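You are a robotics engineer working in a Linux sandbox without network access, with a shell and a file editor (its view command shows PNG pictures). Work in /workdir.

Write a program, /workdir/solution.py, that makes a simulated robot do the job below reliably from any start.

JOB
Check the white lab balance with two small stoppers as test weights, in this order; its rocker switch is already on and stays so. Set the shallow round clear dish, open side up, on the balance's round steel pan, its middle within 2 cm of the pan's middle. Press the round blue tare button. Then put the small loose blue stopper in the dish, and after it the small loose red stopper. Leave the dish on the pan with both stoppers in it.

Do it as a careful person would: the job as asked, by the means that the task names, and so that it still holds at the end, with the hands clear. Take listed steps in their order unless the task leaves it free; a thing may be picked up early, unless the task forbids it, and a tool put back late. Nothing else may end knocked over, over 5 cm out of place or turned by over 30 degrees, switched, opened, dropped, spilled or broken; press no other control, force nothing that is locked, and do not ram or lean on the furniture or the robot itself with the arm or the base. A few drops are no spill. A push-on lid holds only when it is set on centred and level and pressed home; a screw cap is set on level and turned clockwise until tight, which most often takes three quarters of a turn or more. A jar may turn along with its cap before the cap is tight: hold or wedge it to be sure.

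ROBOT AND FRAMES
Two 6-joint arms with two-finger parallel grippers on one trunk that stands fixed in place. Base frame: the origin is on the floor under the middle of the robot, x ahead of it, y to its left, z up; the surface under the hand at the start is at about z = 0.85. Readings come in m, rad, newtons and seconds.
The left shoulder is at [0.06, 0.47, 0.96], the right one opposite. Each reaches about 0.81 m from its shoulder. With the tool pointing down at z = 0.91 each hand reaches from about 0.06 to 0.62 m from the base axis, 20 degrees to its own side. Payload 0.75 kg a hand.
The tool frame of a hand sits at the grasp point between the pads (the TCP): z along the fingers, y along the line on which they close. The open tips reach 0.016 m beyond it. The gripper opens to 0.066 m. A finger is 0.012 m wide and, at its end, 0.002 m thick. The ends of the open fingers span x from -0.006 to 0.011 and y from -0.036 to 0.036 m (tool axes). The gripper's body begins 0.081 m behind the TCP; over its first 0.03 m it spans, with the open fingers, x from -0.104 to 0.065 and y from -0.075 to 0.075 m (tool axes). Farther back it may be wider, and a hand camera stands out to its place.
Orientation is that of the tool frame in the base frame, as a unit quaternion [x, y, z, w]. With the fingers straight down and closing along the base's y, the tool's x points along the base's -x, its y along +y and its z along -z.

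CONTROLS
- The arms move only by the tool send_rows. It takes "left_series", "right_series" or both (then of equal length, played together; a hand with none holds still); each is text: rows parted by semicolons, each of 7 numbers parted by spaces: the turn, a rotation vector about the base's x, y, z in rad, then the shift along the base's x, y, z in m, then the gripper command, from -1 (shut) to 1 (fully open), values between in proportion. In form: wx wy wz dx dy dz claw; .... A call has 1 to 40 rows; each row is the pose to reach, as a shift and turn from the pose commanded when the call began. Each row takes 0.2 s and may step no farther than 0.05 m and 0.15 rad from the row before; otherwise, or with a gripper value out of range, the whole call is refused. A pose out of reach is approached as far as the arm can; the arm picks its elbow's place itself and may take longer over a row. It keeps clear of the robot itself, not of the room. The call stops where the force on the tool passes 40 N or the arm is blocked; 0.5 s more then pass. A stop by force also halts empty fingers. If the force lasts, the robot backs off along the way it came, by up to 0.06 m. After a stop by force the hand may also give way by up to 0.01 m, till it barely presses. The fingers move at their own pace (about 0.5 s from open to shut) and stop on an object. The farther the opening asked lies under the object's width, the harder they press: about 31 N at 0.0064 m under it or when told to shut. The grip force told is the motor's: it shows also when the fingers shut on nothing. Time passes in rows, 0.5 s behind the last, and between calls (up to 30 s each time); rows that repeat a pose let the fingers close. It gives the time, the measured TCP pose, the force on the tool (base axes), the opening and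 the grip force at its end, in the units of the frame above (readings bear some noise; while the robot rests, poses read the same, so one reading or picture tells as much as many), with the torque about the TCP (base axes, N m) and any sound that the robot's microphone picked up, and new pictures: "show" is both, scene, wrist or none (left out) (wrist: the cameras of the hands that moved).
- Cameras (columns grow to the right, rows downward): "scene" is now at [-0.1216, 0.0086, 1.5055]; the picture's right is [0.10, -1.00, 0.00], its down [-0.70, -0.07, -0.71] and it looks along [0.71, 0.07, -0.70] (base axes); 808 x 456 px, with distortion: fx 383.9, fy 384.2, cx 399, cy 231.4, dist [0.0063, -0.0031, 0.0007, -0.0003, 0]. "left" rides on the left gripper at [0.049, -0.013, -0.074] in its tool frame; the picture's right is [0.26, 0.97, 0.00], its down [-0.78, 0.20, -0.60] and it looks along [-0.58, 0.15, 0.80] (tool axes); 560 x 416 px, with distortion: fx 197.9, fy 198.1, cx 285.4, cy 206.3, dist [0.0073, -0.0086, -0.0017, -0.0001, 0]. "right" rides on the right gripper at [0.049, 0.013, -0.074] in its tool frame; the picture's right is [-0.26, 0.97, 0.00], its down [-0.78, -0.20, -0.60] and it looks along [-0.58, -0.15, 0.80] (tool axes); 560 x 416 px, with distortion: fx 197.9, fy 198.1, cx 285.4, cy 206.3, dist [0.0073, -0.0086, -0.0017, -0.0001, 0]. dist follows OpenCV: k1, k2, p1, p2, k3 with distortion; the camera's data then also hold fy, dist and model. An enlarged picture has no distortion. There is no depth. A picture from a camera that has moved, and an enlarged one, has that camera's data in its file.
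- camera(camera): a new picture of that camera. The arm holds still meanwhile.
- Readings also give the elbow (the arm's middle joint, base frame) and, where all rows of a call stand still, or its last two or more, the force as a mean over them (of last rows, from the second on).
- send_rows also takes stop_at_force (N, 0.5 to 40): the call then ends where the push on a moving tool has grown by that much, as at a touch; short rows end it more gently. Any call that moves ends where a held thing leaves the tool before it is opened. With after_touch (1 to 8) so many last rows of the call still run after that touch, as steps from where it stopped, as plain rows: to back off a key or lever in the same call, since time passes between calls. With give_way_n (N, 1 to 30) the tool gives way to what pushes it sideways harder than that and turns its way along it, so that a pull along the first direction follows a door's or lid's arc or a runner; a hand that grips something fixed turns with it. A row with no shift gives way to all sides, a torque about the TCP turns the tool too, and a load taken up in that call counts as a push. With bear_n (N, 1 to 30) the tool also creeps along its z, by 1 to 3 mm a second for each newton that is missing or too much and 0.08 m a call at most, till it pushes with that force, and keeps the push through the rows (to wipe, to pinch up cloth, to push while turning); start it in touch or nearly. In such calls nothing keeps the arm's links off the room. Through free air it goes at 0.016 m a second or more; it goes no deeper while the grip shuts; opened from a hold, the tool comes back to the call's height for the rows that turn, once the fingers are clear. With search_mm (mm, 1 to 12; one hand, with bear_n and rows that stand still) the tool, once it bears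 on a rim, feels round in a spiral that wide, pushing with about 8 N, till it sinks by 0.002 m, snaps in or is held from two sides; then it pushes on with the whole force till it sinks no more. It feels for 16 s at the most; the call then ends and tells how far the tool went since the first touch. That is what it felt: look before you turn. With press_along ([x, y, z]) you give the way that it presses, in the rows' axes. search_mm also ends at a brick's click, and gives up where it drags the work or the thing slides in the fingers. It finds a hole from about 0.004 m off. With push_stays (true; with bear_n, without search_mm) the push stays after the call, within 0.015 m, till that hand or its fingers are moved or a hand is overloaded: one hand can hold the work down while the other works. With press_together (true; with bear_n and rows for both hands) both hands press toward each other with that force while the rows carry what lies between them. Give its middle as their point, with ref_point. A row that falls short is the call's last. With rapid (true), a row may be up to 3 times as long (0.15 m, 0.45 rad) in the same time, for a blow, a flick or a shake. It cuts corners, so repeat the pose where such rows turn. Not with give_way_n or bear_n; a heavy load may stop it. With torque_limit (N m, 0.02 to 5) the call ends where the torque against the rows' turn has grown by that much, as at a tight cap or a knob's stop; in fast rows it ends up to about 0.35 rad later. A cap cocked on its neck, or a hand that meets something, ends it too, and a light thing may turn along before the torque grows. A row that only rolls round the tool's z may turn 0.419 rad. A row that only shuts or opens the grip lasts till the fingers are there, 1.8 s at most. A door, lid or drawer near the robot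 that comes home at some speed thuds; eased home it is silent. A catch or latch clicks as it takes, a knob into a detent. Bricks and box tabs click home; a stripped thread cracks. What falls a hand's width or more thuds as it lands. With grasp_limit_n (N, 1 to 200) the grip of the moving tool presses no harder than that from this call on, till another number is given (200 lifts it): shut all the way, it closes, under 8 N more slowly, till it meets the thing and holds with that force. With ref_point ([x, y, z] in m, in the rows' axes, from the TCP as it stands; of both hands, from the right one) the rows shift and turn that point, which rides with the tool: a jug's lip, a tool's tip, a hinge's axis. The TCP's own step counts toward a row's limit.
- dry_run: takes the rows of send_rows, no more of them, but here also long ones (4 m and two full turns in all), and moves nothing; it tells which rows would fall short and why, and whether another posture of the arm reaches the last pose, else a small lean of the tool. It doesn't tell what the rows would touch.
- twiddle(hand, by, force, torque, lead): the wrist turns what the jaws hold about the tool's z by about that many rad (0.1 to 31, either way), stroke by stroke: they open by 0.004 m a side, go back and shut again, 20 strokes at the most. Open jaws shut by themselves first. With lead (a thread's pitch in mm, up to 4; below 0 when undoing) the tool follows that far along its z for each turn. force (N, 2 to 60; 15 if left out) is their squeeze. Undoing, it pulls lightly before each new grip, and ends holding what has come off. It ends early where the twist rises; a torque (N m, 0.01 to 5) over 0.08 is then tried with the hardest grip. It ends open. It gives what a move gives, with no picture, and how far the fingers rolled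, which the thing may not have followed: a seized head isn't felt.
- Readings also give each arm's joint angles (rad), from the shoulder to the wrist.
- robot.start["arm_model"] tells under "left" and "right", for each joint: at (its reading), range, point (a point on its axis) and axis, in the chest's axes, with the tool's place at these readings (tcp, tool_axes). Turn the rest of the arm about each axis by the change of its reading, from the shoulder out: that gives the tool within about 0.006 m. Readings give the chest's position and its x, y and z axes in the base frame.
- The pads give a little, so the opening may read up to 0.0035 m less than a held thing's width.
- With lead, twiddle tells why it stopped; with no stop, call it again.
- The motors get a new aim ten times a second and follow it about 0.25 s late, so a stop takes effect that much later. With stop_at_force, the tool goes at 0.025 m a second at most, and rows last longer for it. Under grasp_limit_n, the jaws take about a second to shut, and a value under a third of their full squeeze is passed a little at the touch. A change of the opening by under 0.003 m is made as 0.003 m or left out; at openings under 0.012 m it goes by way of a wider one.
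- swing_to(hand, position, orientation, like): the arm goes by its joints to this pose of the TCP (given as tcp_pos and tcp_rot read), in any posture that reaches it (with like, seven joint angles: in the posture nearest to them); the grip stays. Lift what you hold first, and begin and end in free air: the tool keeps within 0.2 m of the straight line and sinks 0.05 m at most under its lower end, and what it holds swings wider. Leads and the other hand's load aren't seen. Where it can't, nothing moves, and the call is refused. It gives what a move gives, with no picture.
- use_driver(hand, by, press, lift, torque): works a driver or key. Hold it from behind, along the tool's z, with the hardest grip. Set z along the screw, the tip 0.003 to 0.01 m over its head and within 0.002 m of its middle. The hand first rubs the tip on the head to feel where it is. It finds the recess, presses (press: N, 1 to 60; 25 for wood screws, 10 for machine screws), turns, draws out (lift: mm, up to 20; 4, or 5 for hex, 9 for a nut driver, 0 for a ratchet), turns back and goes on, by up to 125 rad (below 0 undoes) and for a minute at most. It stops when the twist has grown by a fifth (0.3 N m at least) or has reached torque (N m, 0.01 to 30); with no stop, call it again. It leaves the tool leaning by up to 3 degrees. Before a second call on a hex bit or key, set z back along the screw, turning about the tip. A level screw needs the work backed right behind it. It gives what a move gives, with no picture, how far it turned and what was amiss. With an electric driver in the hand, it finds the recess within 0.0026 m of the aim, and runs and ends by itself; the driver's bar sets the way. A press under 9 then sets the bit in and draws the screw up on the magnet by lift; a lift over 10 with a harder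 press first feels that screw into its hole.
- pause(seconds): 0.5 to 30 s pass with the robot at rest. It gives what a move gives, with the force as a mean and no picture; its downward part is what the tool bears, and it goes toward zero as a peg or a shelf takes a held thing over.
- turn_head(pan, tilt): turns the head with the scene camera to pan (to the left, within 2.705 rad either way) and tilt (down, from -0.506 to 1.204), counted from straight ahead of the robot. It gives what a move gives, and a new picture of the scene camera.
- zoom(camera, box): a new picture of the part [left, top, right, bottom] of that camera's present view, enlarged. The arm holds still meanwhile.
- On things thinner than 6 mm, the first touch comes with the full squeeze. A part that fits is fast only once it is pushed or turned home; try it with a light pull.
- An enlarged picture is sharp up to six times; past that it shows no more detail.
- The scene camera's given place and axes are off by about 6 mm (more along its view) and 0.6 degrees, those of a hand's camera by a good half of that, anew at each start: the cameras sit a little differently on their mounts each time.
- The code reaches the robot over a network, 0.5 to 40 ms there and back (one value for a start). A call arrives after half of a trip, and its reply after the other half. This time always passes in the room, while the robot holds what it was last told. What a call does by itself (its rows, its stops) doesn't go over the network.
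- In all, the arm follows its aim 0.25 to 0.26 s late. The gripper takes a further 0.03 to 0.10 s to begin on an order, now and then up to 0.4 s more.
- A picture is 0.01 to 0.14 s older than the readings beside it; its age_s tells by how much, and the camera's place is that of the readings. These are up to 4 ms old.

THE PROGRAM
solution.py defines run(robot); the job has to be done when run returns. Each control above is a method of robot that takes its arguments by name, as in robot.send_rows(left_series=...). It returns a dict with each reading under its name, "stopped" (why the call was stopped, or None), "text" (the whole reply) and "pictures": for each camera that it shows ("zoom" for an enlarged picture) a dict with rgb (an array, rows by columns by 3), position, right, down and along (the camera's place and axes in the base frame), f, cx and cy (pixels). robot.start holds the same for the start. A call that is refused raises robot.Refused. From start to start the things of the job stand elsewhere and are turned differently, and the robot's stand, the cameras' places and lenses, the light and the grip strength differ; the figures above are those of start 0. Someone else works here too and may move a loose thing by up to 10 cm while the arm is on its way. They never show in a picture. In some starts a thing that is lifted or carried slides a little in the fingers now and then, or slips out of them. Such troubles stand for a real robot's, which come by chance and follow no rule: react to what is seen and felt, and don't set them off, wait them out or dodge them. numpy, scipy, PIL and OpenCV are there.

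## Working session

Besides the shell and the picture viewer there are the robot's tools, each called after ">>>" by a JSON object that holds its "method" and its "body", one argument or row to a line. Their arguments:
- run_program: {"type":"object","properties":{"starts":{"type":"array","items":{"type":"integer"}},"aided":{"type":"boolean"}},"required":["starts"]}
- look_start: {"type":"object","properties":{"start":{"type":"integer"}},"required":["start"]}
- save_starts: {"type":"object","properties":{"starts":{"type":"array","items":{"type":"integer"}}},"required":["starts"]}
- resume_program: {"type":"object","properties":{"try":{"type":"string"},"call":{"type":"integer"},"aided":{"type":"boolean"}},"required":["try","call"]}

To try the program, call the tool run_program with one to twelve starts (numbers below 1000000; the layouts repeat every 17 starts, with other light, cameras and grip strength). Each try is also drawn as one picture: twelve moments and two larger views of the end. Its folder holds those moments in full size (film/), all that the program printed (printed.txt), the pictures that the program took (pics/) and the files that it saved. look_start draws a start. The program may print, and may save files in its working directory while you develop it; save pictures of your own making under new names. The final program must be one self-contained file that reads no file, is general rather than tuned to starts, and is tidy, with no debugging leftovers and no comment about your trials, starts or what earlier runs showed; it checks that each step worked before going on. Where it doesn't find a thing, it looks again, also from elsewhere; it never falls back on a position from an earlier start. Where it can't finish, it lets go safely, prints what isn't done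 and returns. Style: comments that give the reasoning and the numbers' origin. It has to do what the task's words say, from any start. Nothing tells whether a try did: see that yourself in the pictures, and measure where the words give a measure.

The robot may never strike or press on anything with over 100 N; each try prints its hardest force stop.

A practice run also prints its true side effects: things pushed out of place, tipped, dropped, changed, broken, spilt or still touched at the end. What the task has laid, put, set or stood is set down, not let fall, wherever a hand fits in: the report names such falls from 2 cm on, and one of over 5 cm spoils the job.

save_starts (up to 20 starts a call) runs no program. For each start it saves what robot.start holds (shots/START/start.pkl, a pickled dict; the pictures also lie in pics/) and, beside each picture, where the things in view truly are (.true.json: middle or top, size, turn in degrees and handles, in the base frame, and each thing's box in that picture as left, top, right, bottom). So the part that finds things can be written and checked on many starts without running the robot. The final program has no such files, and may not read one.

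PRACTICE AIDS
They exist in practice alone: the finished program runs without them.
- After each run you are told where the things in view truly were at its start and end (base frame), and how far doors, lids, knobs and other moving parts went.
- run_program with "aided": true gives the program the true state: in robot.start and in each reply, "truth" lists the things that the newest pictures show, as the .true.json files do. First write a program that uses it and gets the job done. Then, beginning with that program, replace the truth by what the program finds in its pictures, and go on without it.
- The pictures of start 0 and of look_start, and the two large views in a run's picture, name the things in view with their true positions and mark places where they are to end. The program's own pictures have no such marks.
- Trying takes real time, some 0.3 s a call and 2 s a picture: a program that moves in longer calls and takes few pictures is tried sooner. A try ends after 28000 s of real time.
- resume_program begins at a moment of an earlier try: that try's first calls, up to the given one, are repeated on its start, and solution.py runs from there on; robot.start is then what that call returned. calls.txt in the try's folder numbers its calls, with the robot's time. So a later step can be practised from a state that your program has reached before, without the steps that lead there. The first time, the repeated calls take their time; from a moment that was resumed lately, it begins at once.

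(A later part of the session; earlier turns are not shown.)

```bash
cd /workdir && cat src/2_vision.py
```

```text
# ---------------------------------------------------------------- pictures

class View:
    """A picture with its camera's pose (x right, y down, z along the view)."""

    def __init__(self, picture):
        self.rgb = picture['rgb']
        self.focal = np.array([picture['f'], picture.get('fy', picture['f'])])
        self.centre = np.array([picture['cx'], picture['cy']])
        if 'dist' in picture:
            lens = np.eye(3)
            lens[:2, :2], lens[:2, 2] = np.diag(self.focal), self.centre
            self.rgb = cv2.undistort(self.rgb, lens, np.asarray(picture['dist'], float))
        axes = np.column_stack([picture[name] for name in ('right', 'down', 'along')])
        self.pose = make_pose(picture['position'], axes)
        self.size = np.array(self.rgb.shape[1::-1])
        # In log brightness an edge has the same contrast in any light; the 12 grey
        # levels added keep the grain of black areas from counting.
        self.light = np.log(self.rgb.astype(np.float32).mean(axis=2) + 12)
        self.clear = np.ones_like(self.light)       # 0 where the robot's fingers are

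    @property
    def origin(self):
        return self.pose[:3, 3]

    def project(self, points):
        seen = local(self.pose, points)
        return seen[..., :2] / np.maximum(seen[..., 2:], 1e-4) * self.focal + self.centre

    def scale(self, points):
        """Pixels per metre at these points."""
        return self.focal[0] / np.maximum(local(self.pose, points)[..., 2], 0.01)

    def ray(self, pixels):
        flat = (np.asarray(pixels, float) - self.centre) / self.focal
        return unit(flat @ self.pose[:3, :2].T + self.pose[:3, 2])

    def on_level(self, pixels, height):
        ray = self.ray(pixels)
        return self.origin + ray * (height - self.origin[2]) / np.minimum(ray[..., 2:], -1e-3)

    def shows(self, pixels):
        return sample(self.clear, pixels, outside='constant') > 0.99

    def hide(self, points):
        """Rule out the part of the picture that the hull of these points covers."""
        pixels = np.clip(self.project(points), -5000, 5000).astype(np.int32)
        cv2.fillConvexPoly(self.clear, cv2.convexHull(pixels), 0.0)


def enlarge(robot, camera, whole, points):
    """A new picture of the part of a camera's whole view that holds these points."""
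    pixels = np.clip(whole.project(points), 0, whole.size)
    low, high = pixels.min(axis=0), pixels.max(axis=0)
    half = whole.size / 2 * np.clip(((high - low) / whole.size).max(), 1 / 6, 1)    # sharp up to 6 times
    middle = np.clip((low + high) / 2, half, whole.size - half)
    box = [round(value) for value in (*(middle - half), *(middle + half))]
    return View(robot.zoom(camera=camera, box=box)['pictures']['zoom'])


def sample(image, pixels, outside='nearest'):
    return ndimage.map_coordinates(image, [pixels[..., 1], pixels[..., 0]], order=1, mode=outside)


def step_strength(profiles):
    """Rise of brightness across an edge; the profiles have two samples per grain."""
    return ndimage.gaussian_filter1d(profiles, 2.0, axis=-1, order=1) * 5


def line_strength(profiles):
    """How much darker a thin line is than both its sides, 3 grains away."""
    smooth = ndimage.gaussian_filter1d(profiles, 1.4, axis=-1)
    return np.minimum(np.roll(smooth, 6, axis=-1), np.roll(smooth, -6, axis=-1)) - smooth


def across(view, points, directions):
    """Pixels of an outline, and its normals to the left of its run as seen."""
    pixels = view.project(points)
    run = unit(view.project(points + 1e-4 * directions) - pixels)
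    return pixels, np.stack([run[:, 1], -run[:, 0]], axis=1)


def fit_outline(view, outline, guess, spread, strength, least, reaches):
    """Move a rigid outline onto the edges that a picture shows near it.

    spread holds how far the guess may be off (three shifts, three turns). reaches are
    the grains searched to either side, round by round; a grain is a pixel, or half a
    millimetre where that is more. Returns the pose and the share of the outline's
    visible points that lie on an edge stronger than `least`.
    """
    points, directions = outline
    change = np.zeros(6)
    for reach in reaches:
        pose = nudged(guess, change[:3], change[3:])
        pixels, normals = across(view, place(pose, points), directions @ pose[:3, :3].T)
        grains = np.maximum(1.0, 0.0005 * view.scale(place(pose, points)))[:, None]
        steps = np.arange(-reach - 3, reach + 3.01, 0.5)
        probes = pixels[:, None] + steps[:, None] * (grains * normals)[:, None]
        sideways = normals[:, None, ::-1] * [1, -1]
        profiles = np.mean([sample(view.light, probes + k * sideways) for k in (-1, 0, 1)], axis=0)
        response = strength(profiles)[:, 6:-6]
        visible = view.shows(pixels + 2 * normals) & view.shows(pixels - 2 * normals)
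        found = visible & (response.max(axis=1) > least)
        if found.sum() < 0.2 * len(points):
            return guess, 0.0
        edges = (pixels + steps[6:-6][response.argmax(axis=1), None] * grains * normals)[found]

        def misses(trial):
            moved = place(nudged(guess, trial[:3], trial[3:]), points[found])
            return ((view.project(moved) - edges) * (normals / grains)[found]).sum(axis=1)

        for _ in range(5):
            # Gauss-Newton with Cauchy weights, so that stray edges lose their say.
            miss = misses(change)
            slopes = np.stack([misses(change + d) - miss for d in np.eye(6) * 1e-5], axis=1) / 1e-5
            weighted = slopes.T / (1 + (miss / max(0.7, reach / 4)) ** 2)
            prior = 1 / np.square(spread)
            change -= np.linalg.solve(weighted @ slopes + np.diag(prior), weighted @ miss + prior * change)
    share = (np.abs(misses(change)) < 1.5).sum() / visible.sum()
    return nudged(guess, change[:3], change[3:]), share


def colour_blobs(view, colour):
    """Outlines (pixels) of the patches of strong blue or red.

    The purity is about 0.5 on stoppers and button, and under 0.25 on the bench, its
    wooden edge and the balance's dark panel. Gloss can bring a stopper's top down to
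    0.25 as well, so each strong patch is also given with the paler colour next to it.
    """
    rgb = cv2.GaussianBlur(view.rgb.astype(np.float32), (0, 0), 0.8)
    # Most of any picture is grey or white, which tells the camera's colour cast.
    cast = np.median((rgb + 1) / (rgb + 1).mean(axis=2, keepdims=True), axis=(0, 1))
    red, green, blue = (rgb / cast).transpose(2, 0, 1)
    strong, weak = (blue, red) if colour == 'blue' else (red, green)
    excess = strong - weak
    purity = excess / (strong + weak + 12)
    cores = purity > 0.34
    outlines = [outline for mask in (cores, ndimage.binary_propagation(cores, mask=purity > 0.17))
                for outline in cv2.findContours(mask.astype(np.uint8), cv2.RETR_EXTERNAL, cv2.CHAIN_APPROX_NONE)[0]]
    blobs = []
    for outline in outlines:
        if len(outline) >= 16:
            # A threshold moves with the light; the steepest fall of colour does not.
            pixels = outline[:, 0].astype(float)
            outward = unit(pixels - pixels.mean(axis=0))
            steps = np.arange(-4.5, 7.51, 0.125) * max(1.0, len(pixels) / 140)
            profiles = sample(excess, pixels[:, None] + steps[:, None] * outward[:, None])
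            slopes = ndimage.gaussian_filter1d(profiles, 5.0, order=1)[:, 24:-24]
            shifts = ndimage.median_filter(steps[24:-24][slopes.argmin(axis=1)], 5, mode='wrap')
            blobs.append((pixels + shifts[:, None] * outward).astype(np.float32))
    return blobs


def blob_middle(blob):
    moments = cv2.moments(cv2.convexHull(blob))
    return np.array([moments['m10'], moments['m01']]) / max(moments['m00'], 1e-6)


def blob_width(view, blob, point):
    """Diameter of a ball at this point that would cover as many pixels."""
    offset = local(view.pose, point)
    slant = offset[2] / np.linalg.norm(offset)
    area = cv2.contourArea(blob)
    return 2 * math.sqrt(max(area * slant, 0.0) / math.pi) * offset[2] / view.focal[0]


# ---------------------------------------------------------------- the balance

# Both rectangles run so that their bright side lies to the left.
BALANCE_EDGES = along_lines([corners(DISPLAY), corners(PANEL)[::-1]], 16)


def standing_balance(pose):
    """A measured pose of the balance, made level and put at its known height."""
    return make_pose([*pose[:2, 3], BALANCE_TOP], turn(math.atan2(pose[1, 0], pose[0, 0]) * UP))


def balance_pattern():
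    """Spots on the balance's top, and whether each is light: display, panel, white body."""
    x, y = np.meshgrid(np.arange(PANEL[0] + 0.003, PANEL[1] + 0.014, 0.005),
                       np.arange(PANEL[2] + 0.004, PANEL[3] - 0.002, 0.008))
    spots = np.stack([x.ravel(), y.ravel(), np.zeros(x.size)], axis=1)
    return spots, (within(DISPLAY, spots) | ~within(PANEL, spots)).astype(float)


def find_balance(view, headings, doubt):
    """Pose of the balance, or None.

    Each blue patch of the right size is tried as the tare button, with the pattern of
    panel and display laid round it at the given headings. doubt is how far the
    camera's own pose may be off (shift, turn).
    """
    spots, lightness = balance_pattern()
    best, best_match = None, 0.5
    for blob in colour_blobs(view, 'blue'):
        button = view.on_level(blob_middle(blob), BALANCE_TOP + BUTTON_TOP[2] / 2)
        if not 0.010 < blob_width(view, blob, button) < 0.023:
            continue
        leans = (-doubt[1], 0.0, doubt[1]) if doubt[1] > 0.03 else (0.0,)
        ranges = (-doubt[0], 0.0, doubt[0]) if doubt[1] > 0.03 else (0.0,)
        for heading, roll, pitch, farther in itertools.product(headings, leans, leans, ranges):
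            pose = make_pose(button - BUTTON_TOP / 2 + farther * unit(button - view.origin),
                             turn([roll, pitch, 0.0]) @ turn(heading * UP))
            pixels = view.project(place(pose, spots))
            seen = view.shows(pixels)
            if seen.mean() < 0.5 or np.ptp(lightness[seen]) == 0:
                continue
            light = sample(view.light, pixels[seen])
            match = np.corrcoef(light, lightness[seen])[0, 1] if np.ptp(light) > 0 else 0.0
            if match > best_match:
                best, best_match = pose, match
    if best is None:
        return None
    reach = min(12, 0.006 * view.scale(best[:3, 3]))        # 6 mm
    pose, share = fit_outline(view, BALANCE_EDGES, best, [doubt[0]] * 3 + [doubt[1]] * 2 + [0.1],
                              step_strength, 0.15, (round(reach), round(reach / 2), 2, 2))
    return pose if share > 0.6 else None


# ---------------------------------------------------------------- the dish

DISH_RIM = (DISH_RADIUS * circle(120), np.cross(UP, circle(120)))


def likely_rims(view, guess, extent):
    """The three best places for the rim, in the guess's plane and within `extent` of it."""
    cell = 0.001
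    rim = round(DISH_RADIUS / cell)
    half = round(extent / cell)
    steps = np.arange(-half - rim, half + rim + 1) * cell
    grid = place(guess, np.stack(np.broadcast_arrays(steps[:, None], steps, 0.0), axis=-1))
    pixels = view.project(grid)
    blur = max(0.7, 0.3 * cell * view.scale(guess[:3, 3]))
    flat = sample(cv2.GaussianBlur(view.light, (0, 0), blur), pixels)
    lines = cv2.morphologyEx(flat, cv2.MORPH_BLACKHAT, np.ones((5, 5), np.uint8))
    # In its own plane the rim is a circle of known size. Each point of it votes with
    # its darkness, capped so that a few black marks cannot outvote a whole faint ring,
    # less that of the ground 5 mm inside, so that busy areas score nothing.
    lines = np.minimum(cv2.dilate(lines, np.ones((2, 2), np.uint8)), 0.2) * view.shows(pixels)
    kernel = np.zeros((2 * rim + 1, 2 * rim + 1), np.float32)
    for radius, sign in ((rim, 1), (rim - 5, -1)):
        np.add.at(kernel, tuple(np.round(rim + radius * circle(360)[:, :2]).astype(int).T), sign / 360)
    votes = cv2.filter2D(lines.astype(np.float32), -1, kernel)[rim:-rim, rim:-rim]
    for _ in range(3):
        row, column = np.unravel_index(votes.argmax(), votes.shape)
        yield make_pose(grid[row + rim, column + rim], guess[:3, :3])
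        cv2.circle(votes, (int(column), int(row)), 4, -1.0, -1)


def find_dish(view, guesses, extent, doubt):
    """Pose of the middle of the dish's rim, or None. The likeliest guesses come first."""
    spread = [doubt[0]] * 3 + [doubt[1]] * 2 + [0.001]
    best, best_share = None, 0.6
    for guess in guesses:
        for start in likely_rims(view, guess, extent):
            pose, share = fit_outline(view, DISH_RIM, start, spread, line_strength, 0.06, (5, 3, 2, 2))
            if share > best_share:
                best, best_share = pose, share
        if best_share > 0.8:
            break
    return best


# ---------------------------------------------------------------- the stoppers

STOPPER_POINTS = np.vstack([radius * circle(32) + height * UP for height, radius in STOPPER_OUTLINE])


@dataclass
class Stopper:
    pose: np.ndarray        # origin in the middle of the head, z from plug to head
    misfit: float           # how far the seen outline is from the model's, in metres

    @property
    def lying(self):
        return abs(self.pose[2, 2]) < 0.5

    @property
    def depth(self):
        """How far its lowest point is under the middle of its head."""
        return -(STOPPER_POINTS @ self.pose[2, :3]).min()


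def fit_stopper(view, blob, near):
    """The stopper whose outline is this patch; its size tells how far away it is.

    Outlines are compared by their extent in 24 directions. It is tried standing,
    upside down, and lying at eight headings.
    """
    directions = circle(24)[:, :2].T
    extent = (blob @ directions).max(axis=0)

    def fit(rotation, may_spin):
        def posed(trial):
            return make_pose(near + trial[:3], turn(trial[3] * may_spin * UP) @ rotation)

        def misses(trial):
            return (view.project(place(posed(trial), STOPPER_POINTS)) @ directions).max(axis=0) - extent

        change = np.zeros(4)
        for _ in range(6):
            miss = misses(change)
            slopes = np.stack([misses(change + d) - miss for d in np.eye(4) * 1e-5], axis=1) / 1e-5
            weighted = slopes.T / (1 + np.abs(miss))
            step = np.linalg.solve(weighted @ slopes + np.diag([1, 1, 1, 10]), weighted @ miss)
            change -= np.clip(step, [-0.05, -0.05, -0.05, -0.3], [0.05, 0.05, 0.05, 0.3])
        return Stopper(posed(change), np.abs(misses(change)).mean() / view.scale(near))

    standing = fit(np.eye(3), False)
    if standing.misfit < 0.00015:
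        return standing
    others = [fit(turn([math.pi, 0, 0]), False)]
    others += [fit(turn(k * math.pi / 4 * UP) @ turn([0, math.pi / 2, 0]), True) for k in range(8)]
    other = min(others, key=lambda stopper: stopper.misfit)
    return other if other.misfit < 0.6 * standing.misfit else standing


# ---------------------------------------------------------------- the fingers

# In the tool's frame, with y counted outwards from the pad; measured in the hand
# cameras' pictures. The tip's middle lies 3 mm to the camera's side of the TCP.
TIP = np.array([0.003, 0.0, 0.016])
FINGER_EDGES = [[(0.0135, 0.0132, -0.012), (0.0078, 0.001, 0.016)],
                [(0.0078, 0.0, 0.016), (-0.0021, 0.0, 0.016), (-0.015, 0.0035, -0.02)]]
# Two convex pieces that enclose a finger: its pointed end, and its root.
FINGER_PIECES = [[(0.0085, -0.0005, 0.0167), (-0.003, -0.0005, 0.0167), (0.0085, 0.0018, 0.0167),
                  (0.019, 0.002, -0.035), (0.019, 0.0245, -0.035), (-0.02, 0.002, -0.035), (-0.02, 0.0245, -0.035)],
                 [(x, y, z) for x, z in ((0.017, -0.03), (0.028, -0.06), (-0.04, -0.06), (-0.02, -0.03))
                  for y in (0.002, 0.029)]]


def on_finger(points, side, opening):
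    return (np.asarray(points) + [0, opening / 2, 0]) * [1, side, 1]


def find_fingers(view, tool, opening):
    """Where the open fingers appear to be, as a shift from the tool's pose, or None."""
    lines = [on_finger(line, side, opening)[::-side] for side in (-1, 1) for line in FINGER_EDGES]
    points, directions = outline = along_lines(lines, 12)
    # The camera sits up to 8 mm off its place: try all shifts for dark-against-light edges.
    shifts = np.array(list(itertools.product(np.arange(-0.009, 0.0091, 0.001), repeat=3)))
    _, normals = across(view, place(tool, points), directions @ tool[:3, :3].T)
    pixels = view.project(place(tool, points) + shifts[:, None])
    gap = 0.0008 * view.focal[0] / 0.1
    contrast = sample(view.light, pixels + gap * normals) - sample(view.light, pixels - gap * normals)
    guess = nudged(tool, shifts[np.minimum(contrast, 0.6).mean(axis=1).argmax()])
    pose, share = fit_outline(view, outline, guess, [0.004] * 3 + [1e-5] * 3, step_strength, 0.2, (5, 3, 2))
    return local(tool, pose[:3, 3]) if share > 0.6 else None
```

```bash
cd /workdir && cat src/4_scene.py dev/hook.py dev/build.sh
```

```text
# ---------------------------------------------------------------- the survey

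# The head looks at the bench before the left arm first, then to either side of that.
# Each time two overlapping discs of bench are enlarged: (middle, radius) at no pan.
HEAD_PANS, HEAD_TILT = (0.1, 0.45, -0.25), 0.85
TILES = [((0.44, 0.16, BENCH), 0.26), ((0.38, -0.2, BENCH), 0.24)]
HEAD_DOUBT = (0.01, 0.02)       # how far its pose may be off: shift, turn


class Scene:
    """What the head camera shows. It errs by up to 2 cm, but alike for nearby things."""

    def __init__(self, robot):
        self.views, self.balance, self.dish, self.stoppers = [], None, None, {}
        for pan in HEAD_PANS:
            whole = View(robot.turn_head(pan=pan, tilt=HEAD_TILT)['pictures']['scene'])
            tiles = [enlarge(robot, 'scene', whole, around(turn(pan * UP) @ middle, radius))
                     for middle, radius in TILES]
            self.views += tiles
            self.seek_balance(tiles)
            if self.balance is not None:
                close_up = enlarge(robot, 'scene', whole, around(place(self.balance, BALANCE_MIDDLE), 0.14))
                self.seek_things(close_up, tiles)
            if self.complete:
                break

    @property
    def complete(self):
        return self.dish is not None and len(self.stoppers) == 2

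    @property
    def pan(self):
        return place(self.balance, PAN_TOP)

    @property
    def dish_on_pan(self):
        """The job allows 20 mm; 4 of them are kept for the error of the measurement."""
        return self.dish is not None and flat_distance(self.dish[:3, 3], self.pan) < 0.016

    def in_dish(self, colour):
        return (colour in self.stoppers and self.dish is not None
                and flat_distance(self.stoppers[colour].pose[:3, 3], self.dish[:3, 3]) < DISH_RADIUS - 0.003)

    def align(self, balance):
        """Shift everything so that the balance stands at this place."""
        shift = balance[:3, 3] - self.balance[:3, 3]
        for pose in (self.balance, self.dish, *(thing.pose for thing in (*self.stoppers.values(), *self.views))):
            if pose is not None:
                pose[:3, 3] += shift

    def support(self, points):
        """Height of the surface under these points: pan, balance or bench."""
        spots = local(self.balance, points)
        on_pan = np.linalg.norm(spots[..., :2] - PAN_TOP[:2], axis=-1) < PAN_RADIUS
        return np.where(on_pan, self.pan[2], np.where(within(BODY, spots), BALANCE_TOP, BENCH))

    def among_instruments(self, points):
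        """The other instruments stand in a row to the right, their knobs in line with the balance's front."""
        spots = local(self.balance, points)
        return (spots[..., 0] > BODY[0] - 0.002) & (spots[..., 1] < BODY[2] - 0.07)

    def seek_balance(self, views):
        for view in views:
            seen = find_balance(view, np.arange(-0.6, 0.61, 0.1), HEAD_DOUBT) if self.balance is None else None
            if seen is not None:
                origin = view.on_level(view.project(seen[:3, 3]), BALANCE_TOP)
                self.balance = standing_balance(make_pose(origin, seen[:3, :3]))

    def at_rest(self, view, pose, underside):
        """The pose moved along the line of sight until its underside meets what is below."""
        places = view.on_level(view.project(pose[:3, 3]), np.arange(BENCH + 0.12, BENCH, -0.0005)[:, None])
        points = places[:, None] + underside @ pose[:3, :3].T
        return make_pose(places[(points[..., 2] <= self.support(points)).any(axis=1).argmax()], pose[:3, :3])

    def seek_things(self, close_up, tiles):
        """Add what is still missing, from a view of the balance and views of the bench."""
        self.seek_dish(close_up, tiles)
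        for colour in ('blue', 'red'):
            if colour not in self.stoppers:
                self.seek_stopper([close_up, *tiles], colour)

    def seek_dish(self, close_up, tiles):
        """Level on the balance, level on the bench, or else aslant as after a slip."""
        middle = place(self.balance, BALANCE_MIDDLE) + (PAN_TOP[2] + DISH_HEIGHT) * UP
        searches = [(close_up, [make_pose(middle)], 0.13)]
        searches += [(view, [make_pose(view.on_level(view.size / 2, BENCH + DISH_HEIGHT))], 0.3) for view in tiles]
        searches += [(close_up, [make_pose(middle, turn(slant * axis)) for slant in (0.12, 0.24, 0.36)
                                 for axis in circle(8)], 0.15)]
        underside = np.vstack([around(-DISH_HEIGHT * UP, radius) for radius in (0.02, 0.038)])
        for view, guesses, extent in searches:
            seen = find_dish(view, guesses, extent, HEAD_DOUBT) if self.dish is None else None
            if seen is not None:
                slant = -righting(seen[:3, 2])
                pose = make_pose(seen[:3, 3], turn(slant * (np.linalg.norm(slant) > 0.06)))
                self.dish = self.at_rest(view, pose, underside)

    def seek_stopper(self, views, colour):
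        """The patch that best has a stopper's size and outline and is no part of an instrument."""
        found = []
        for view in views:
            button = view.project(place(self.balance, BUTTON_TOP))
            for blob in colour_blobs(view, colour):
                sighted = make_pose(view.origin + view.ray(blob_middle(blob)))
                point = self.at_rest(view, sighted, np.array([-0.011 * UP]))[:3, 3]
                if (self.among_instruments(point - [0.01, 0, 0]) or not 0.012 < blob_width(view, blob, point) < 0.021
                        or cv2.pointPolygonTest(blob, tuple(button), True) > -1):
                    continue
                stopper = fit_stopper(view, blob, point)
                underside = np.array([-stopper.depth * stopper.pose[2, :3]])
                found.append(Stopper(self.at_rest(view, stopper.pose, underside), stopper.misfit))
        best = min(found, key=lambda stopper: stopper.misfit, default=None)
        if best is not None and best.misfit < 0.0005:
            self.stoppers[colour] = best


# ---------------------------------------------------------------- room for the hand

def hand_points(opening):
    """Points on the edges of both fingers and of the gripper's body, in the tool's frame."""
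    body = list(itertools.product((-0.104, 0.065), (-0.075, 0.075), (-0.081, -0.111)))
    pieces = [on_finger(piece, side, opening) for side in (-1, 1) for piece in FINGER_PIECES] + [body]
    return np.vstack([np.linspace(a, b, 7) for piece in pieces for a, b in itertools.combinations(piece, 2)])


class Terrain:
    """A height map of everything in the hand's way, the thing to be gripped left out."""

    CELL, CORNER, SHAPE = 0.002, np.array([0.1, -0.6]), (350, 600)
    GAPS = (0.0, 0.002, 0.004, 0.006, 0.008, 0.012, 0.016, 0.03, 0.05)

    def __init__(self, scene, without):
        cells = np.stack(np.indices(self.SHAPE), axis=-1) * self.CELL + self.CORNER
        ground = np.dstack([cells, np.full(self.SHAPE, BENCH)])
        heights = scene.support(ground)

        def raise_ring(middle, inner, outer, top):
            distance = np.linalg.norm(cells - middle[:2], axis=-1)
            ring = (distance >= inner) & (distance <= outer)
            heights[ring] = np.maximum(heights[ring], top)

        # Sharp edges on the plain bench are things that lie there, like the thermometer.
        # Dish and stoppers are cut out of the pictures and put in by their own shapes.
        shapes = [place(stopper.pose, 1.6 * STOPPER_POINTS) for stopper in scene.stoppers.values()]
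        if scene.dish is not None:
            shapes.append(np.vstack([around(scene.dish[:3, 3] + rise * UP, DISH_RADIUS + 0.007)
                                     for rise in (0.0, -DISH_HEIGHT)]))
        for view in scene.views:
            for shape in shapes:
                view.hide(shape)
            pixels = view.project(ground)
            edges = sample(ndimage.gaussian_gradient_magnitude(view.light, 1.0), pixels) > 0.04
            patches = ndimage.label(edges & view.shows(pixels), np.ones((3, 3)))[0]
            large = np.bincount(patches.ravel())[patches] > 15       # smaller ones are shadows or specks
            heights[(patches > 0) & large & (heights == BENCH)] = BENCH + 0.012
        heights[scene.among_instruments(ground)] = BENCH + 0.125         # the tallest of them
        for control in ([0.0, 0.0, 0.0], [0.0, -0.031, 0.0]):            # tare button, rocker switch
            raise_ring(place(scene.balance, control), 0.0, 0.013, BALANCE_TOP + 0.01)
        if scene.dish is not None and without != 'dish':
            raise_ring(scene.dish[:3, 3], DISH_RADIUS - 0.002, DISH_RADIUS + 0.001, scene.dish[2, 3])
        for colour, stopper in scene.stoppers.items():
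            if colour != without:
                raise_ring(stopper.pose[:3, 3], 0.0, 0.013 if stopper.lying else 0.008, stopper.pose[2, 3] + 0.008)
        # The same map with everything widened by each gap in turn.
        sizes = [2 * round(gap / self.CELL) + 1 for gap in self.GAPS]
        self.widened = np.array([cv2.dilate(heights.astype(np.float32),
                                            cv2.getStructuringElement(cv2.MORPH_ELLIPSE, (size, size)))
                                 for size in sizes])

    def gap(self, points):
        """How far the points stay sideways from anything that rises above them.

        Where some of them are buried it is below zero, the more so the more are.
        """
        cells = np.clip(np.round((points[:, :2] - self.CORNER) / self.CELL).astype(int), 0, np.array(self.SHAPE) - 1)
        buried = self.widened[:, cells[:, 0], cells[:, 1]] >= points[:, 2]
        free = ~buried.any(axis=1)
        return self.GAPS[free.sum() - 1] if free.any() else -0.005 - 0.1 * buried[0].mean()


@dataclass
class Plan:
    pose: np.ndarray
    gap: float


def best_plan(arm, terrain, poses, opening):
    """Of the poses that the arm reaches, the one with most room round the hand, or None.

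    More than 16 mm of room gains nothing; then the pose wins that has the usual lean
    and points most nearly away from the shoulder, as that keeps the wrist untwisted.
    """
    points = hand_points(opening)

    def merit(plan):
        natural = hand_rotation(arm.heading_to(plan.pose[:3, 3]), LEAN)
        return min(plan.gap, 0.016) - 0.002 * np.linalg.norm(turn_between(make_pose(0.0, natural), plan.pose))

    for plan in sorted((Plan(pose, terrain.gap(place(pose, points))) for pose in poses), key=merit, reverse=True):
        if all(arm.margin(pose) > 0 for pose in (plan.pose, *approach(plan.pose))):
            return plan
    return None


# ================= development recorder (not part of the final program)
import pickle, time, traceback
np.set_printoptions(suppress=True, linewidth=200, precision=4)
_LOG, _VIEWS, _NOTES = [], [], []
def _note(*a):
    _NOTES.append('[%d %.0fs] ' % (len(_LOG), _T[0]) + ' '.join(str(x) for x in a))
_T = [0.0]
class _Robot:
    def __init__(s, robot):
        s._r = robot; s.start = robot.start; s.Refused = robot.Refused
        _LOG.append(('start', {}, dict(robot.start)))
    def __getattr__(s, name):
        f = getattr(s._r, name)
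        def call(**k):
            r = f(**k)
            _T[0] = r.get('time_s', _T[0]) if r.get('time_s') is not None else _T[0]
            _LOG.append((name, k, dict(r)))
            return r
        return call
def _mm(v): return np.round(np.asarray(v) * 1000, 1)
def _wrap(owner, name, report):
    f = getattr(owner, name) if not isinstance(owner, dict) else owner[name]
    def g(*a, **k):
        try:
            r = f(*a, **k)
        except Setback as e:
            _note(name, 'SETBACK', e); raise
        t = report(r, *a, **k)
        if t is not None: _note(name, *t)
        return r
    if isinstance(owner, dict): owner[name] = g
    else: setattr(owner, name, g)
def _sound(arm):
    return arm.reading.get('heard') or ''
_wrap(Arm, 'move', lambda r, a, goal, *x, **k: (a.hand[0], 'to', place(goal, TIP).round(3), 'err', _mm(a.tip - place(goal, TIP)), 'rot %.1f' % np.degrees(np.linalg.norm(turn_between(a.pose, goal))), 'F', a.force, 'w', a.width, _sound(a)))
_wrap(Arm, 'push_down', lambda r, a, d: ('held back', _mm(r.held_back), 'Fz', r.force, r.heard, 'tip', a.tip.round(4), 'F', a.force, _sound(a)))
_wrap(Arm, 'set_opening', lambda r, a, o, **k: (o, 'w', a.width, 'grip', a.reading[a.hand + '_finger_force'], _sound(a)))
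_wrap(Arm, 'locate_camera', lambda r, a: (_mm(a.camera_shift),))
_wrap(Arm, 'look', lambda r, a, p: _VIEWS.append((len(_LOG) - 1, r.pose.copy(), a.pose.copy(), a.width)))
_wrap(Arm, 'learn', lambda r, a, view, seen, *x, **k: ('seen', seen[:3, 3].round(4), 'n', seen[:3, 2].round(3), '->', r[:3, 3].round(4), 'belief', np.round(a.belief[:9] * 1000).astype(int)))
_wrap(Job, 'sight_held_dish', lambda r, j, a, h: (_mm(r[:3, 3]), 'was', _mm(h[:3, 3]), 'n', r[:3, 2].round(3), 'was', h[:3, 2].round(3)))
_wrap(Job, 'survey', lambda r, j: ('bal', j.scene.balance[:2, 3].round(4), 'dish', None if j.scene.dish is None else j.scene.dish[:3, 3].round(4), {c: (s.pose[:3, 3].round(4), round(float(s.misfit) * 1000, 2), bool(s.lying)) for c, s in j.scene.stoppers.items()}))
_wrap(globals(), 'best_plan', lambda r, a, *x: (a.hand, None) if r is None else (a.hand, 'gap', r.gap, 'heading %.0f lean %.0f' % (np.degrees(math.atan2(r.pose[1, 2], r.pose[0, 2])), np.degrees(math.acos(-r.pose[2, 2]))), 'margin %.2f' % a.margin(r.pose)))
_wrap(globals(), 'fit_stopper', lambda r, v, b, n: ('misfit %.2f' % (r.misfit * 1000), 'axis', r.pose[:3, 2].round(2)) if np.linalg.norm(v.origin - n) < 0.4 else None)
for _n in ('sight_stopper', 'sight_dish', 'sight_balance', 'close_in', 'set_down', 'check_held', 'place_dish', 'press_tare', 'load', 'hand_over', 'let_go'):
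    _wrap(Job, _n, lambda *a, **k: None)
_run = run
def run(robot):
    try:
        _run(_Robot(robot))
    except Exception:
        traceback.print_exc(); print(traceback.format_exc())
    finally:
        pickle.dump((_LOG, _VIEWS), open('log.pkl', 'wb'))
        open('notes.txt', 'w').write('\n'.join(_NOTES) + '\n')
#!/bin/bash
# usage: build.sh [final]
cd /workdir
python - "$1" <<'P'
import glob,sys
s='\n\n'.join(open(f).read().rstrip('\n')+'\n' for f in sorted(glob.glob('src/*.py')))
if sys.argv[1]!='final': s+=open('dev/hook.py').read()
compile(s,'solution.py','exec'); open('solution.py','w').write(s); print(len(s.splitlines()),'lines')
P
```

```bash
cd /workdir && cat src/5_job.py
```

```text
# ---------------------------------------------------------------- the job

HEADINGS = np.radians(np.arange(-100, 101, 10))
SEARCH_SPOTS = [(0.58, 0.24), (0.42, 0.3), (0.36, 0.07), (0.36, -0.18)]     # the balance, then the bench before it
LIFT = 0.035                # carrying height: over a 19 mm stopper, yet a slip is a short fall
DISH_OPENING, STOPPER_OPENING = 0.026, 0.036        # each leaves 11 mm to either side


def dish_grips(dish):
    """Poses that pinch the dish's wall, the tips just over its floor."""
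    for heading, lean, side in itertools.product(HEADINGS, LEANS[:3], (1, -1)):
        rotation = hand_rotation(heading, lean)
        yield dish @ tool_pose(side * DISH_RADIUS * rotation[:, 1] + (DISH_FLOOR + 0.004 - DISH_HEIGHT) * UP, rotation)


def stopper_grips(stopper):
    """Poses that take a stopper across its head or, lying, by its ends; the tips stay 4 mm off the ground."""
    for heading, lean in itertools.product(HEADINGS, LEANS):
        rotation = hand_rotation(heading, lean)
        if not 0.3 < abs(rotation[:, 1] @ stopper.pose[:3, 2]) < 0.98:
            past_middle = min(0.005, stopper.depth - 0.004) / math.cos(lean)
            yield tool_pose(stopper.pose[:3, 3] + past_middle * rotation[:, 2], rotation)


def stopper_releases(gripped, held, target):
    """Poses that bring a held stopper to the target, tilted by no more than 6 degrees.

    It would topple from 22, so it rocks back upright when let go.
    """
    for heading, lean in itertools.product(HEADINGS, LEANS):
        if abs(lean - math.acos(-gripped[2, 2])) < 0.11:
            rotation = hand_rotation(heading, lean)
            yield make_pose(target - rotation @ held, rotation)


class Job:

    def __init__(self, robot):
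        self.robot = robot
        self.left, self.right = Arm(robot, 'left'), Arm(robot, 'right')
        self.scene = None
        self.fix = None             # the left arm's joints and the balance from its tool, when last seen
        self.tared = False

    def survey(self):
        self.park()
        scene = self.scene = Scene(self.robot)
        if scene.balance is not None and self.fix is not None:
            # Head and hand differ by up to 3 cm; by more, the balance has been moved.
            if flat_distance(scene.balance[:3, 3], self.balance[:3, 3]) < 0.045:
                scene.align(self.balance)
            else:
                self.fix = None
        if not scene.complete:
            self.search()
        if scene.balance is None:
            raise Setback('the balance is not in sight')

    def search(self):
        """Look with the hands' cameras, from close above, for what the head does not show."""
        scene = self.scene
        if scene.balance is not None:
            self.prepare(self.left)
            scene.align(self.balance)
        for x, y in SEARCH_SPOTS:
            arm, spot = self.left if y > 0 else self.right, np.array([x, y, BENCH])
            # The camera looks 36 degrees ahead of the fingers, so they stay short of the spot.
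            heading = arm.heading_to(spot)
            tip = np.array([x - 0.18 * math.cos(heading), y - 0.18 * math.sin(heading), TRAVEL_HEIGHT])
            arm.opening = OPEN
            arm.move(tool_pose(tip, hand_rotation(heading, 0.15)))
            view = arm.look(around(spot, 0.14))
            scene.seek_balance([view])
            if scene.balance is not None:
                scene.seek_things(view, [view])
            if scene.complete:
                break
        self.park()

    def park(self):
        """Each hand goes up over everything on the bench, then out of the head camera's view."""
        for arm in (self.left, self.right):
            goal = make_pose([0.3, arm.pivots[0][1], BENCH + 0.3], hand_rotation(0.0, 0.0))
            if np.linalg.norm(arm.pose[:3, 3] - goal[:3, 3]) > 0.03:
                rise = TRAVEL_HEIGHT - arm.tip[2]
                if rise > 0.01:
                    arm.move(drawn_back(arm.pose, -rise / arm.pose[2, 2]))
                arm.move(goal, pace=0.03)

    # -- sightings by a hand's camera

    @property
    def balance(self):
        """Where the left arm finds the balance, whatever it has learnt about itself since."""
        joints, from_tool = self.fix
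        return standing_balance(self.left.pose_at(joints) @ from_tool)

    def sight_balance(self):
        arm, known = self.left, self.scene.balance
        view = arm.look(place(known, corners(np.add(PANEL, [-0.04, 0.04, -0.04, 0.04]))))
        headings = math.atan2(known[1, 0], known[0, 0]) + np.arange(-0.21, 0.22, 0.07)
        seen = find_balance(view, headings, (0.015, 0.07))
        if seen is None:
            raise Setback('the hand\'s camera does not show the balance')
        pose = arm.learn(view, seen, known, True, (0.006, 0.006, 0.02))
        self.fix = arm.joints, np.linalg.inv(arm.pose) @ pose

    def sight_dish(self, arm, expected, new):
        view = arm.look(around(expected[:3, 3], DISH_RADIUS + 0.03))
        sight_line = unit(expected[:3, 3] - view.origin)
        guesses = [nudged(expected, farther * sight_line) for farther in (0.0, -0.007, 0.007, -0.014, 0.014)]
        seen = find_dish(view, guesses, 0.035, (0.006, 0.04))
        if seen is None:
            raise Setback('the dish is not where it was')
        return arm.learn(view, seen, expected, new, (0.04, 0.04, 10.0))[:3, 3]

    def sight_stopper(self, colour, arm, expected, new):
        view = arm.look(around(expected[:3, 3], 0.045 if new else 0.02))
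        distance = np.linalg.norm(expected[:3, 3] - view.origin)
        found = []
        for blob in colour_blobs(view, colour):
            point = view.origin + distance * view.ray(blob_middle(blob))
            if 0.012 < blob_width(view, blob, point) < 0.023 and view.shows(blob).all():
                found.append(fit_stopper(view, blob, point))
        best = min(found, key=lambda stopper: stopper.misfit, default=None)
        if best is None or best.misfit > 0.0005:
            raise Setback(f'the {colour} stopper is not where it was')
        return arm.learn(view, best.pose, expected, new)[:3, 3]

    def sight_held_dish(self, arm, held):
        """The dish's pose in the tool's frame: it may have slid or swung between the pads."""
        if not arm.holding:
            raise Setback('the dish is not in the hand')
        view = arm.look(around(place(arm.pose, held[:3, 3]), DISH_RADIUS + 0.015))
        pinch = make_pose(TIP - 0.004 * UP)
        guesses = [arm.pose @ nudged(pinch, 0.0, [0.0, swing, 0.0]) @ np.linalg.inv(pinch) @ held
                   for swing in (0.0, -0.1, 0.1, -0.2, 0.2, -0.35, 0.35)]
        seen = find_dish(view, guesses, 0.012, (0.004, 0.05))
        if seen is None:
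            return held
        seen = np.linalg.inv(arm.pose) @ seen
        # From so near, the wall shows several lines: tilt and height are only good to
        # 7 degrees and 8 mm. Within that, the dish is taken to have stayed in its plane.
        x, y, rise = local(held, seen[:3, 3])
        if abs(rise) < 0.008 and seen[:3, 2] @ held[:3, 2] > math.cos(0.13):
            return held @ make_pose([x, y, 0.0])
        return seen

    def over_button(self, arm, height):
        button = place(self.scene.balance, BUTTON_TOP)
        return tool_pose(button + height * UP, hand_rotation(arm.heading_to(button), LEANS[0]))

    def prepare(self, arm):
        """Learn the errors of an arm before its first use."""
        if arm.camera_shift is None:
            arm.locate_camera()
        if arm is self.left and self.fix is None:
            arm.move(self.over_button(arm, 0.09))
            self.sight_balance()

    # -- picking up, carrying, setting down

    def close_in(self, arm, grip, thing, opening, sight):
        """Bring the open fingers round a thing, along their length; returns where it is."""
        self.prepare(arm)
        arm.opening = opening
        for pose in approach(grip):
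            arm.move(pose)
        first = sight(arm, thing, True) - thing[:3, 3]
        arm.settle(drawn_back(nudged(grip, first), 0.03), 0.004)
        shift = sight(arm, nudged(thing, first), False) - thing[:3, 3]
        if flat_distance(shift, first) > 0.015:
            raise Setback('the thing was moved')
        if arm.settle(nudged(grip, shift), pace=0.006) > 0.004:
            raise Setback('the fingers met something on their way down')
        return nudged(thing, shift)

    def carry_to_balance(self, arm, held, reach, stand):
        """Bring the held point, with a thing of this reach round it, to a pose over the balance.

        It stays low along a lane in front of the instruments, and rises only before the balance.
        """
        balance = self.balance
        start, end = local(balance, place(arm.pose, held)), local(balance, place(stand, held))
        lane = BODY[0] - reach - 0.055
        way = []
        if start[2] < end[2] - 0.04:
            if start[0] > lane:
                way.append(([lane, start[1], start[2]], arm.pose[:3, :3]))
            way += [([lane, end[1], start[2]], stand[:3, :3]), ([lane, end[1], end[2]], stand[:3, :3])]
        for point, rotation in way:
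            arm.move(make_pose(place(balance, point) - rotation @ held, rotation))
        arm.move(stand)

    def set_down(self, arm, pose, opening):
        """Lower the held thing until it rests on what is under it, and let go."""
        arm.move(nudged(pose, 0.014 * UP), pace=0.005)
        # In free air the tool ends within 2 mm of its goal, and friction reads the same
        # to 2 N from one downward move to the next. More of either is a touch.
        to_go, friction = max(0.0, arm.pose[2, 3] - pose[2, 3]), arm.force[2]
        pushes = (arm.push_down(distance) for distance in (to_go + 0.003, 0.005, 0.005, 0.005))
        if not any(push.held_back > 0.002 or push.force > friction + 3 for push in pushes):
            raise Setback('nothing was felt under the thing')
        arm.set_opening(opening)
        # Straight up: on a slant the elbow would start before the shoulder and dip the tips.
        arm.move(nudged(arm.pose, 0.04 * UP), pace=0.008)

    # -- the steps

    def place_dish(self):
        arm, scene = self.left, self.scene
        if scene.dish is None:
            raise Setback('the dish is not in sight')
        # With a stopper in it the dish has had its tare; a second one would cancel the stopper's weight.
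        self.tared = self.tared and scene.in_dish('blue')
        plan = best_plan(arm, Terrain(scene, 'dish'), dish_grips(scene.dish), DISH_OPENING)
        if plan is None:
            raise Setback('the dish is out of reach')
        dish = self.close_in(arm, plan.pose, scene.dish, DISH_OPENING, self.sight_dish)
        arm.set_opening(0.0)
        held = np.linalg.inv(arm.pose) @ dish
        arm.settle(nudged(arm.pose, LIFT * UP), 0.005, pace=0.008)
        held = self.sight_held_dish(arm, held)
        self.carry_to_balance(arm, held[:3, 3], DISH_RADIUS, self.dish_over_pan(held, LIFT))
        held = self.sight_held_dish(arm, held)
        self.set_down(arm, self.dish_over_pan(held, 0.0), 0.013)

    def dish_over_pan(self, held, height):
        """The hand's pose that holds the dish over the pan's middle, as level as the arm's reach allows."""
        # Each touch nudges the dish some 2 mm away from the shoulder, so it starts 3 mm short.
        rim = place(self.balance, PAN_TOP) + (DISH_HEIGHT + height) * UP
        rim -= 0.003 * turn(self.left.heading_to(rim) * UP)[:, 0]
        natural = hand_rotation(self.left.heading_to(rim), LEAN)
        for part in (1.0, 0.5, 0.0):
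            rotation = turn(part * righting(natural @ held[:3, 2])) @ natural
            pose = make_pose(rim - rotation @ held[:3, 3], rotation)
            if self.left.margin(pose) > 0:
                return pose
        raise Setback('the pan is out of reach')

    def press_tare(self):
        arm = self.left
        self.prepare(arm)
        arm.opening = 0.0
        arm.move(self.over_button(arm, 0.09))
        rotation = self.over_button(arm, 0.0)[:3, :3]
        # The leaning tips touch with their rear edge, which lies 4.5 mm behind their middle.
        aim = BUTTON_TOP + 0.003 * unit(rotation[:, 2] * [1, 1, 0]) @ self.scene.balance[:3, :3]
        for height, tolerance in ((0.04, 0.005), (0.01, 0.003)):
            self.sight_balance()
            arm.settle(tool_pose(place(self.balance, aim) + height * UP, rotation), tolerance, pace=0.008)
        # The button travels 2.5 mm; the rest of each push is taken up by the arm's give.
        to_go = arm.tip[2] - place(self.balance, BUTTON_TOP)[2]
        self.tared = any('click' in arm.push_down(distance).heard for distance in (to_go + 0.009, 0.011, 0.015))
        arm.move(nudged(arm.pose, 0.04 * UP), pace=0.008)
        if not self.tared:
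            raise Setback('the tare button did not click')

    def check_held(self, arm, colour):
        if not 0.008 < arm.width < 0.021:
            raise Setback(f'the {colour} stopper is not in the hand')

    def pick_stopper(self, arm, colour, plan):
        """Returns the middle of its head in the tool's frame, and the hand's pose at the grip."""
        middle = self.close_in(arm, plan.pose, self.scene.stoppers[colour].pose, STOPPER_OPENING,
                               functools.partial(self.sight_stopper, colour))[:3, 3]
        arm.set_opening(0.0)
        self.check_held(arm, colour)
        gripped = arm.pose
        arm.settle(drawn_back(gripped, -LIFT / gripped[2, 2]), 0.005, pace=0.008)
        self.check_held(arm, colour)
        return local(gripped, middle) * [1, 0, 1], gripped

    def hand_over(self, colour, plan, terrain):
        """The right arm, which cannot reach the pan, sets a stopper down where the left can take it."""
        arm, stopper = self.right, self.scene.stoppers[colour]
        spots = [np.array([x, y, BENCH + 0.004]) for x in np.arange(0.27, 0.39, 0.02) for y in np.arange(0.0, 0.15, 0.02)]
        spot = max(spots, key=lambda spot: terrain.gap(spot[None]) - 0.1 * flat_distance(spot, (0.31, 0.06)))
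        spot[2] = BENCH + stopper.depth
        held, gripped = self.pick_stopper(arm, colour, plan)
        release = best_plan(arm, terrain, stopper_releases(gripped, held, spot), STOPPER_OPENING)
        if release is None:
            raise Setback('there is no place for the stopper that both arms reach')
        back = local(self.scene.balance, arm.tip)[0] - (BODY[0] - 0.06)
        if back > 0:
            arm.move(nudged(arm.pose, -back * self.scene.balance[:3, 0]))
        arm.move(nudged(release.pose, LIFT * UP))
        self.check_held(arm, colour)
        self.set_down(arm, release.pose, 0.03)

    def load(self, colour):
        arm, scene = self.left, self.scene
        if colour not in scene.stoppers:
            raise Setback(f'the {colour} stopper is not in sight')
        stopper, terrain = scene.stoppers[colour], Terrain(scene, colour)
        plan = best_plan(arm, terrain, stopper_grips(stopper), STOPPER_OPENING)
        if plan is None or plan.gap < 0.012:
            other = best_plan(self.right, terrain, stopper_grips(stopper), STOPPER_OPENING)
            if other is not None and (plan is None or other.gap > plan.gap + 0.003):
                self.hand_over(colour, other, terrain)
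                return
        if plan is None:
            raise Setback(f'the {colour} stopper is out of reach')
        held, gripped = self.pick_stopper(arm, colour, plan)

        # The first goes to the far side of the dish, the second across from it.
        rim = scene.dish[:3, 3]
        offset = 0.015 * turn(arm.heading_to(rim) * UP)[:, 0]
        for name, other in scene.stoppers.items():
            if name != colour and scene.in_dish(name):
                taken = (other.pose[:3, 3] - rim) * [1, 1, 0]
                offset = -unit(taken) * max(0.013, 0.026 - np.linalg.norm(taken))
        spot = rim + offset + (DISH_FLOOR + stopper.depth - DISH_HEIGHT) * UP
        release = best_plan(arm, terrain, stopper_releases(gripped, held, spot), 0.026)
        if release is None:
            raise Setback('the dish is out of reach')
        self.carry_to_balance(arm, held, STOPPER_RADIUS, nudged(release.pose, 0.04 * UP))
        seen = self.sight_dish(arm, scene.dish, True)
        self.check_held(arm, colour)
        self.set_down(arm, nudged(release.pose, seen - rim), 0.026)

    def undone(self):
        """The steps still to do, in their order, as (name, action)."""
        scene = self.scene
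        steps = [('dish on the pan', scene.dish_on_pan, self.place_dish),
                 ('tare', self.tared, self.press_tare),
                 ('blue stopper in the dish', scene.in_dish('blue'), lambda: self.load('blue')),
                 ('red stopper in the dish', scene.in_dish('red'), lambda: self.load('red'))]
        return [(name, action) for name, done, action in steps if not done]

    def let_go(self):
        """Take whatever is still held back the way it came, and set it down where it was."""
        for arm in (self.left, self.right):
            if arm.holding:
                origin, *way = arm.trail or [arm.pose]
                for pose in way[::-1]:
                    if pose[2, 3] > origin[2, 3] + 0.015:
                        arm.move(pose)
                self.set_down(arm, origin, arm.width + 0.014)


def run(robot):
    job = Job(robot)
    undone = ['dish on the pan', 'tare', 'blue stopper in the dish', 'red stopper in the dish']
    for _ in range(20):             # five rounds do the job; the rest are for setbacks
        try:
            job.let_go()
            job.survey()
            steps = job.undone()
            undone = [name for name, _ in steps]
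            if not steps:
                print('Done.')
                return
            steps[0][1]()
        except Setback as trouble:
            print('Setback:', trouble)
    try:
        job.let_go()
        job.park()
    except Setback as trouble:
        print('Setback:', trouble)
    print('Not done:', ', '.join(undone))
```

```bash
cd /workdir && dev/build.sh && cat dev/brief.sh dev/truth.py dev/trace.py dev/lib.py dev/pics.py dev/ed.py; ls; cat /tmp/f.py
```

```text
1384 lines
#!/bin/bash
# usage: brief.sh run-prefix : key lines of each try
for d in /workdir/runs/$1*; do echo "== $(basename $d)"; grep -E 'SETBACK|best_plan|sight_held|push_down|thud|set_opening 0.0 ' $d/notes.txt | sed -E 's/ tip \[.*//; s/ +/ /g; s/grip .*//' | cut -c1-${2:-130}; done
exec(open('/workdir/dev/lib.py').read())
log,views=load(sys.argv[1])
last=None
for i,(n,k,r) in enumerate(log):
    if r.get('truth'):
        s=' '.join('%s %s t%s'%(x['name'].split()[-1],x['centre'],x.get('tilt')) for x in r['truth'] if any(w in x['name'] for w in ('dish','stopper')))
        if s!=last: print(i,n,k.get('camera',''),s)
        last=s
# usage: trace.py run from to : notes merged with the truth
exec(open('/workdir/dev/lib.py').read())
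import re
log,views=load(sys.argv[1]); lo,hi=int(sys.argv[2]),int(sys.argv[3])
notes=open(f'/workdir/runs/{sys.argv[1]}/notes.txt').read().splitlines()
last={}
for i,(n,k,r) in enumerate(log):
    out=[]
    for j,x in enumerate([x for x in r.get('truth') or [] if any(w in x['name'] for w in ('dish','stopper')) and x['centre'][1]>-0.6]):
        s='%s %s t%s'%(x['name'].split()[-1],x['centre'],x.get('tilt'))
        if s not in last: out.append(s)
        last[s]=1
    if lo<=i+1<=hi:
        for l in notes:
            if l.startswith(f'[{i+1} ') and 'fit_stopper' not in l: print(re.sub(r' +',' ',l)[:int(sys.argv[4]) if len(sys.argv)>4 else 130])
        if out: print('      T:',' '.join(out))
import glob, pickle, sys, time
for _f in sorted(glob.glob('/workdir/src/*.py')): exec(compile(open(_f).read(), _f, 'exec'))
np.set_printoptions(suppress=True, linewidth=200, precision=4)
def load(run): return pickle.load(open(f'/workdir/runs/{run}/log.pkl','rb'))
def truth(r, name): return [x for x in r['truth'] if x['name'] == name]
def dots(img, px, col=(0,255,0), r=1):
    for u in np.asarray(px).reshape(-1,2):
        if np.abs(u).max()<5000: cv2.circle(img, tuple(int(round(v*16)) for v in u), r*16 if r else 8, col, -1, cv2.LINE_AA, 4)
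sys.path.insert(0,'/workdir/dev')
from show import show
def hand_view(log, views, idx):
    for i,pose,tool,width in views:
        if i==idx:
            v=View(log[i][2]['pictures']['zoom']); v.pose=pose.copy()
            for side,piece in itertools.product((-1,1),FINGER_PIECES): v.hide(place(tool,on_finger(piece,side,width)))
            return v,tool,width
def masked(v):
    im=v.rgb.copy(); c,_=cv2.findContours((v.clear<0.5).astype(np.uint8),cv2.RETR_LIST,cv2.CHAIN_APPROX_NONE); cv2.drawContours(im,c,-1,(255,0,255),1); return im
class Replay:
    """Feeds logged survey replies to Scene."""
    def __init__(s, log, idx): s.log, s.i = log, idx
    def _next(s, **k):
        s.i += 1; return s.log[s.i - 1][2]
    turn_head = zoom = _next
def surveys(log): return [i for i,(n,k,r) in enumerate(log) if n=='turn_head' and abs(k['pan']-HEAD_PANS[0])<1e-6]
def terrain_image(t):
    h=np.clip((t.widened[0]-BENCH)*4000,0,255).astype(np.uint8)[::-1,::-1]
    return np.dstack([h]*3)
# usage: pics.py run cols scale idx...   (ranges a-b allowed); shows logged pictures by call index
exec(open('/workdir/dev/lib.py').read())
log,views=load(sys.argv[1]); items=[]
want=set()
for a in sys.argv[4:]:
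    lo,_,hi=a.partition('-'); want|=set(range(int(lo),int(hi or lo)+1))
for i,(n,k,r) in enumerate(log):
    if i in want:
        for c,p in (r.get('pictures') or {}).items(): items.append((f'{i} {k.get("camera",c)}',p['rgb']))
show(items,'/tmp/a.png',int(sys.argv[2]),float(sys.argv[3]))
def sub(f,a,b):
    import glob
    f=glob.glob(f'/workdir/src/{f}_*.py')[0] if isinstance(f,int) else f
    s=open(f).read(); assert s.count(a)==1,(f,a,s.count(a)); open(f,'w').write(s.replace(a,b))
dev
pics
runs
shots
solution.py
src
start0
exec(open('/workdir/dev/lib.py').read())
for d in sorted(glob.glob('runs/'+sys.argv[1]+'*')):
    log,views=load(d.split('/')[-1]); out=[]
    for i,(n,k,r) in enumerate(log):
        for h in ('left','right'):
            if n=='send_rows' and h+'_series' in k: out.append((round(float(np.linalg.norm(r[h+'_wrist_force']))),i,h[0],round(r[h+'_joint angles'][3],2)))
    print(d[5:],sorted(out)[-5:])
```

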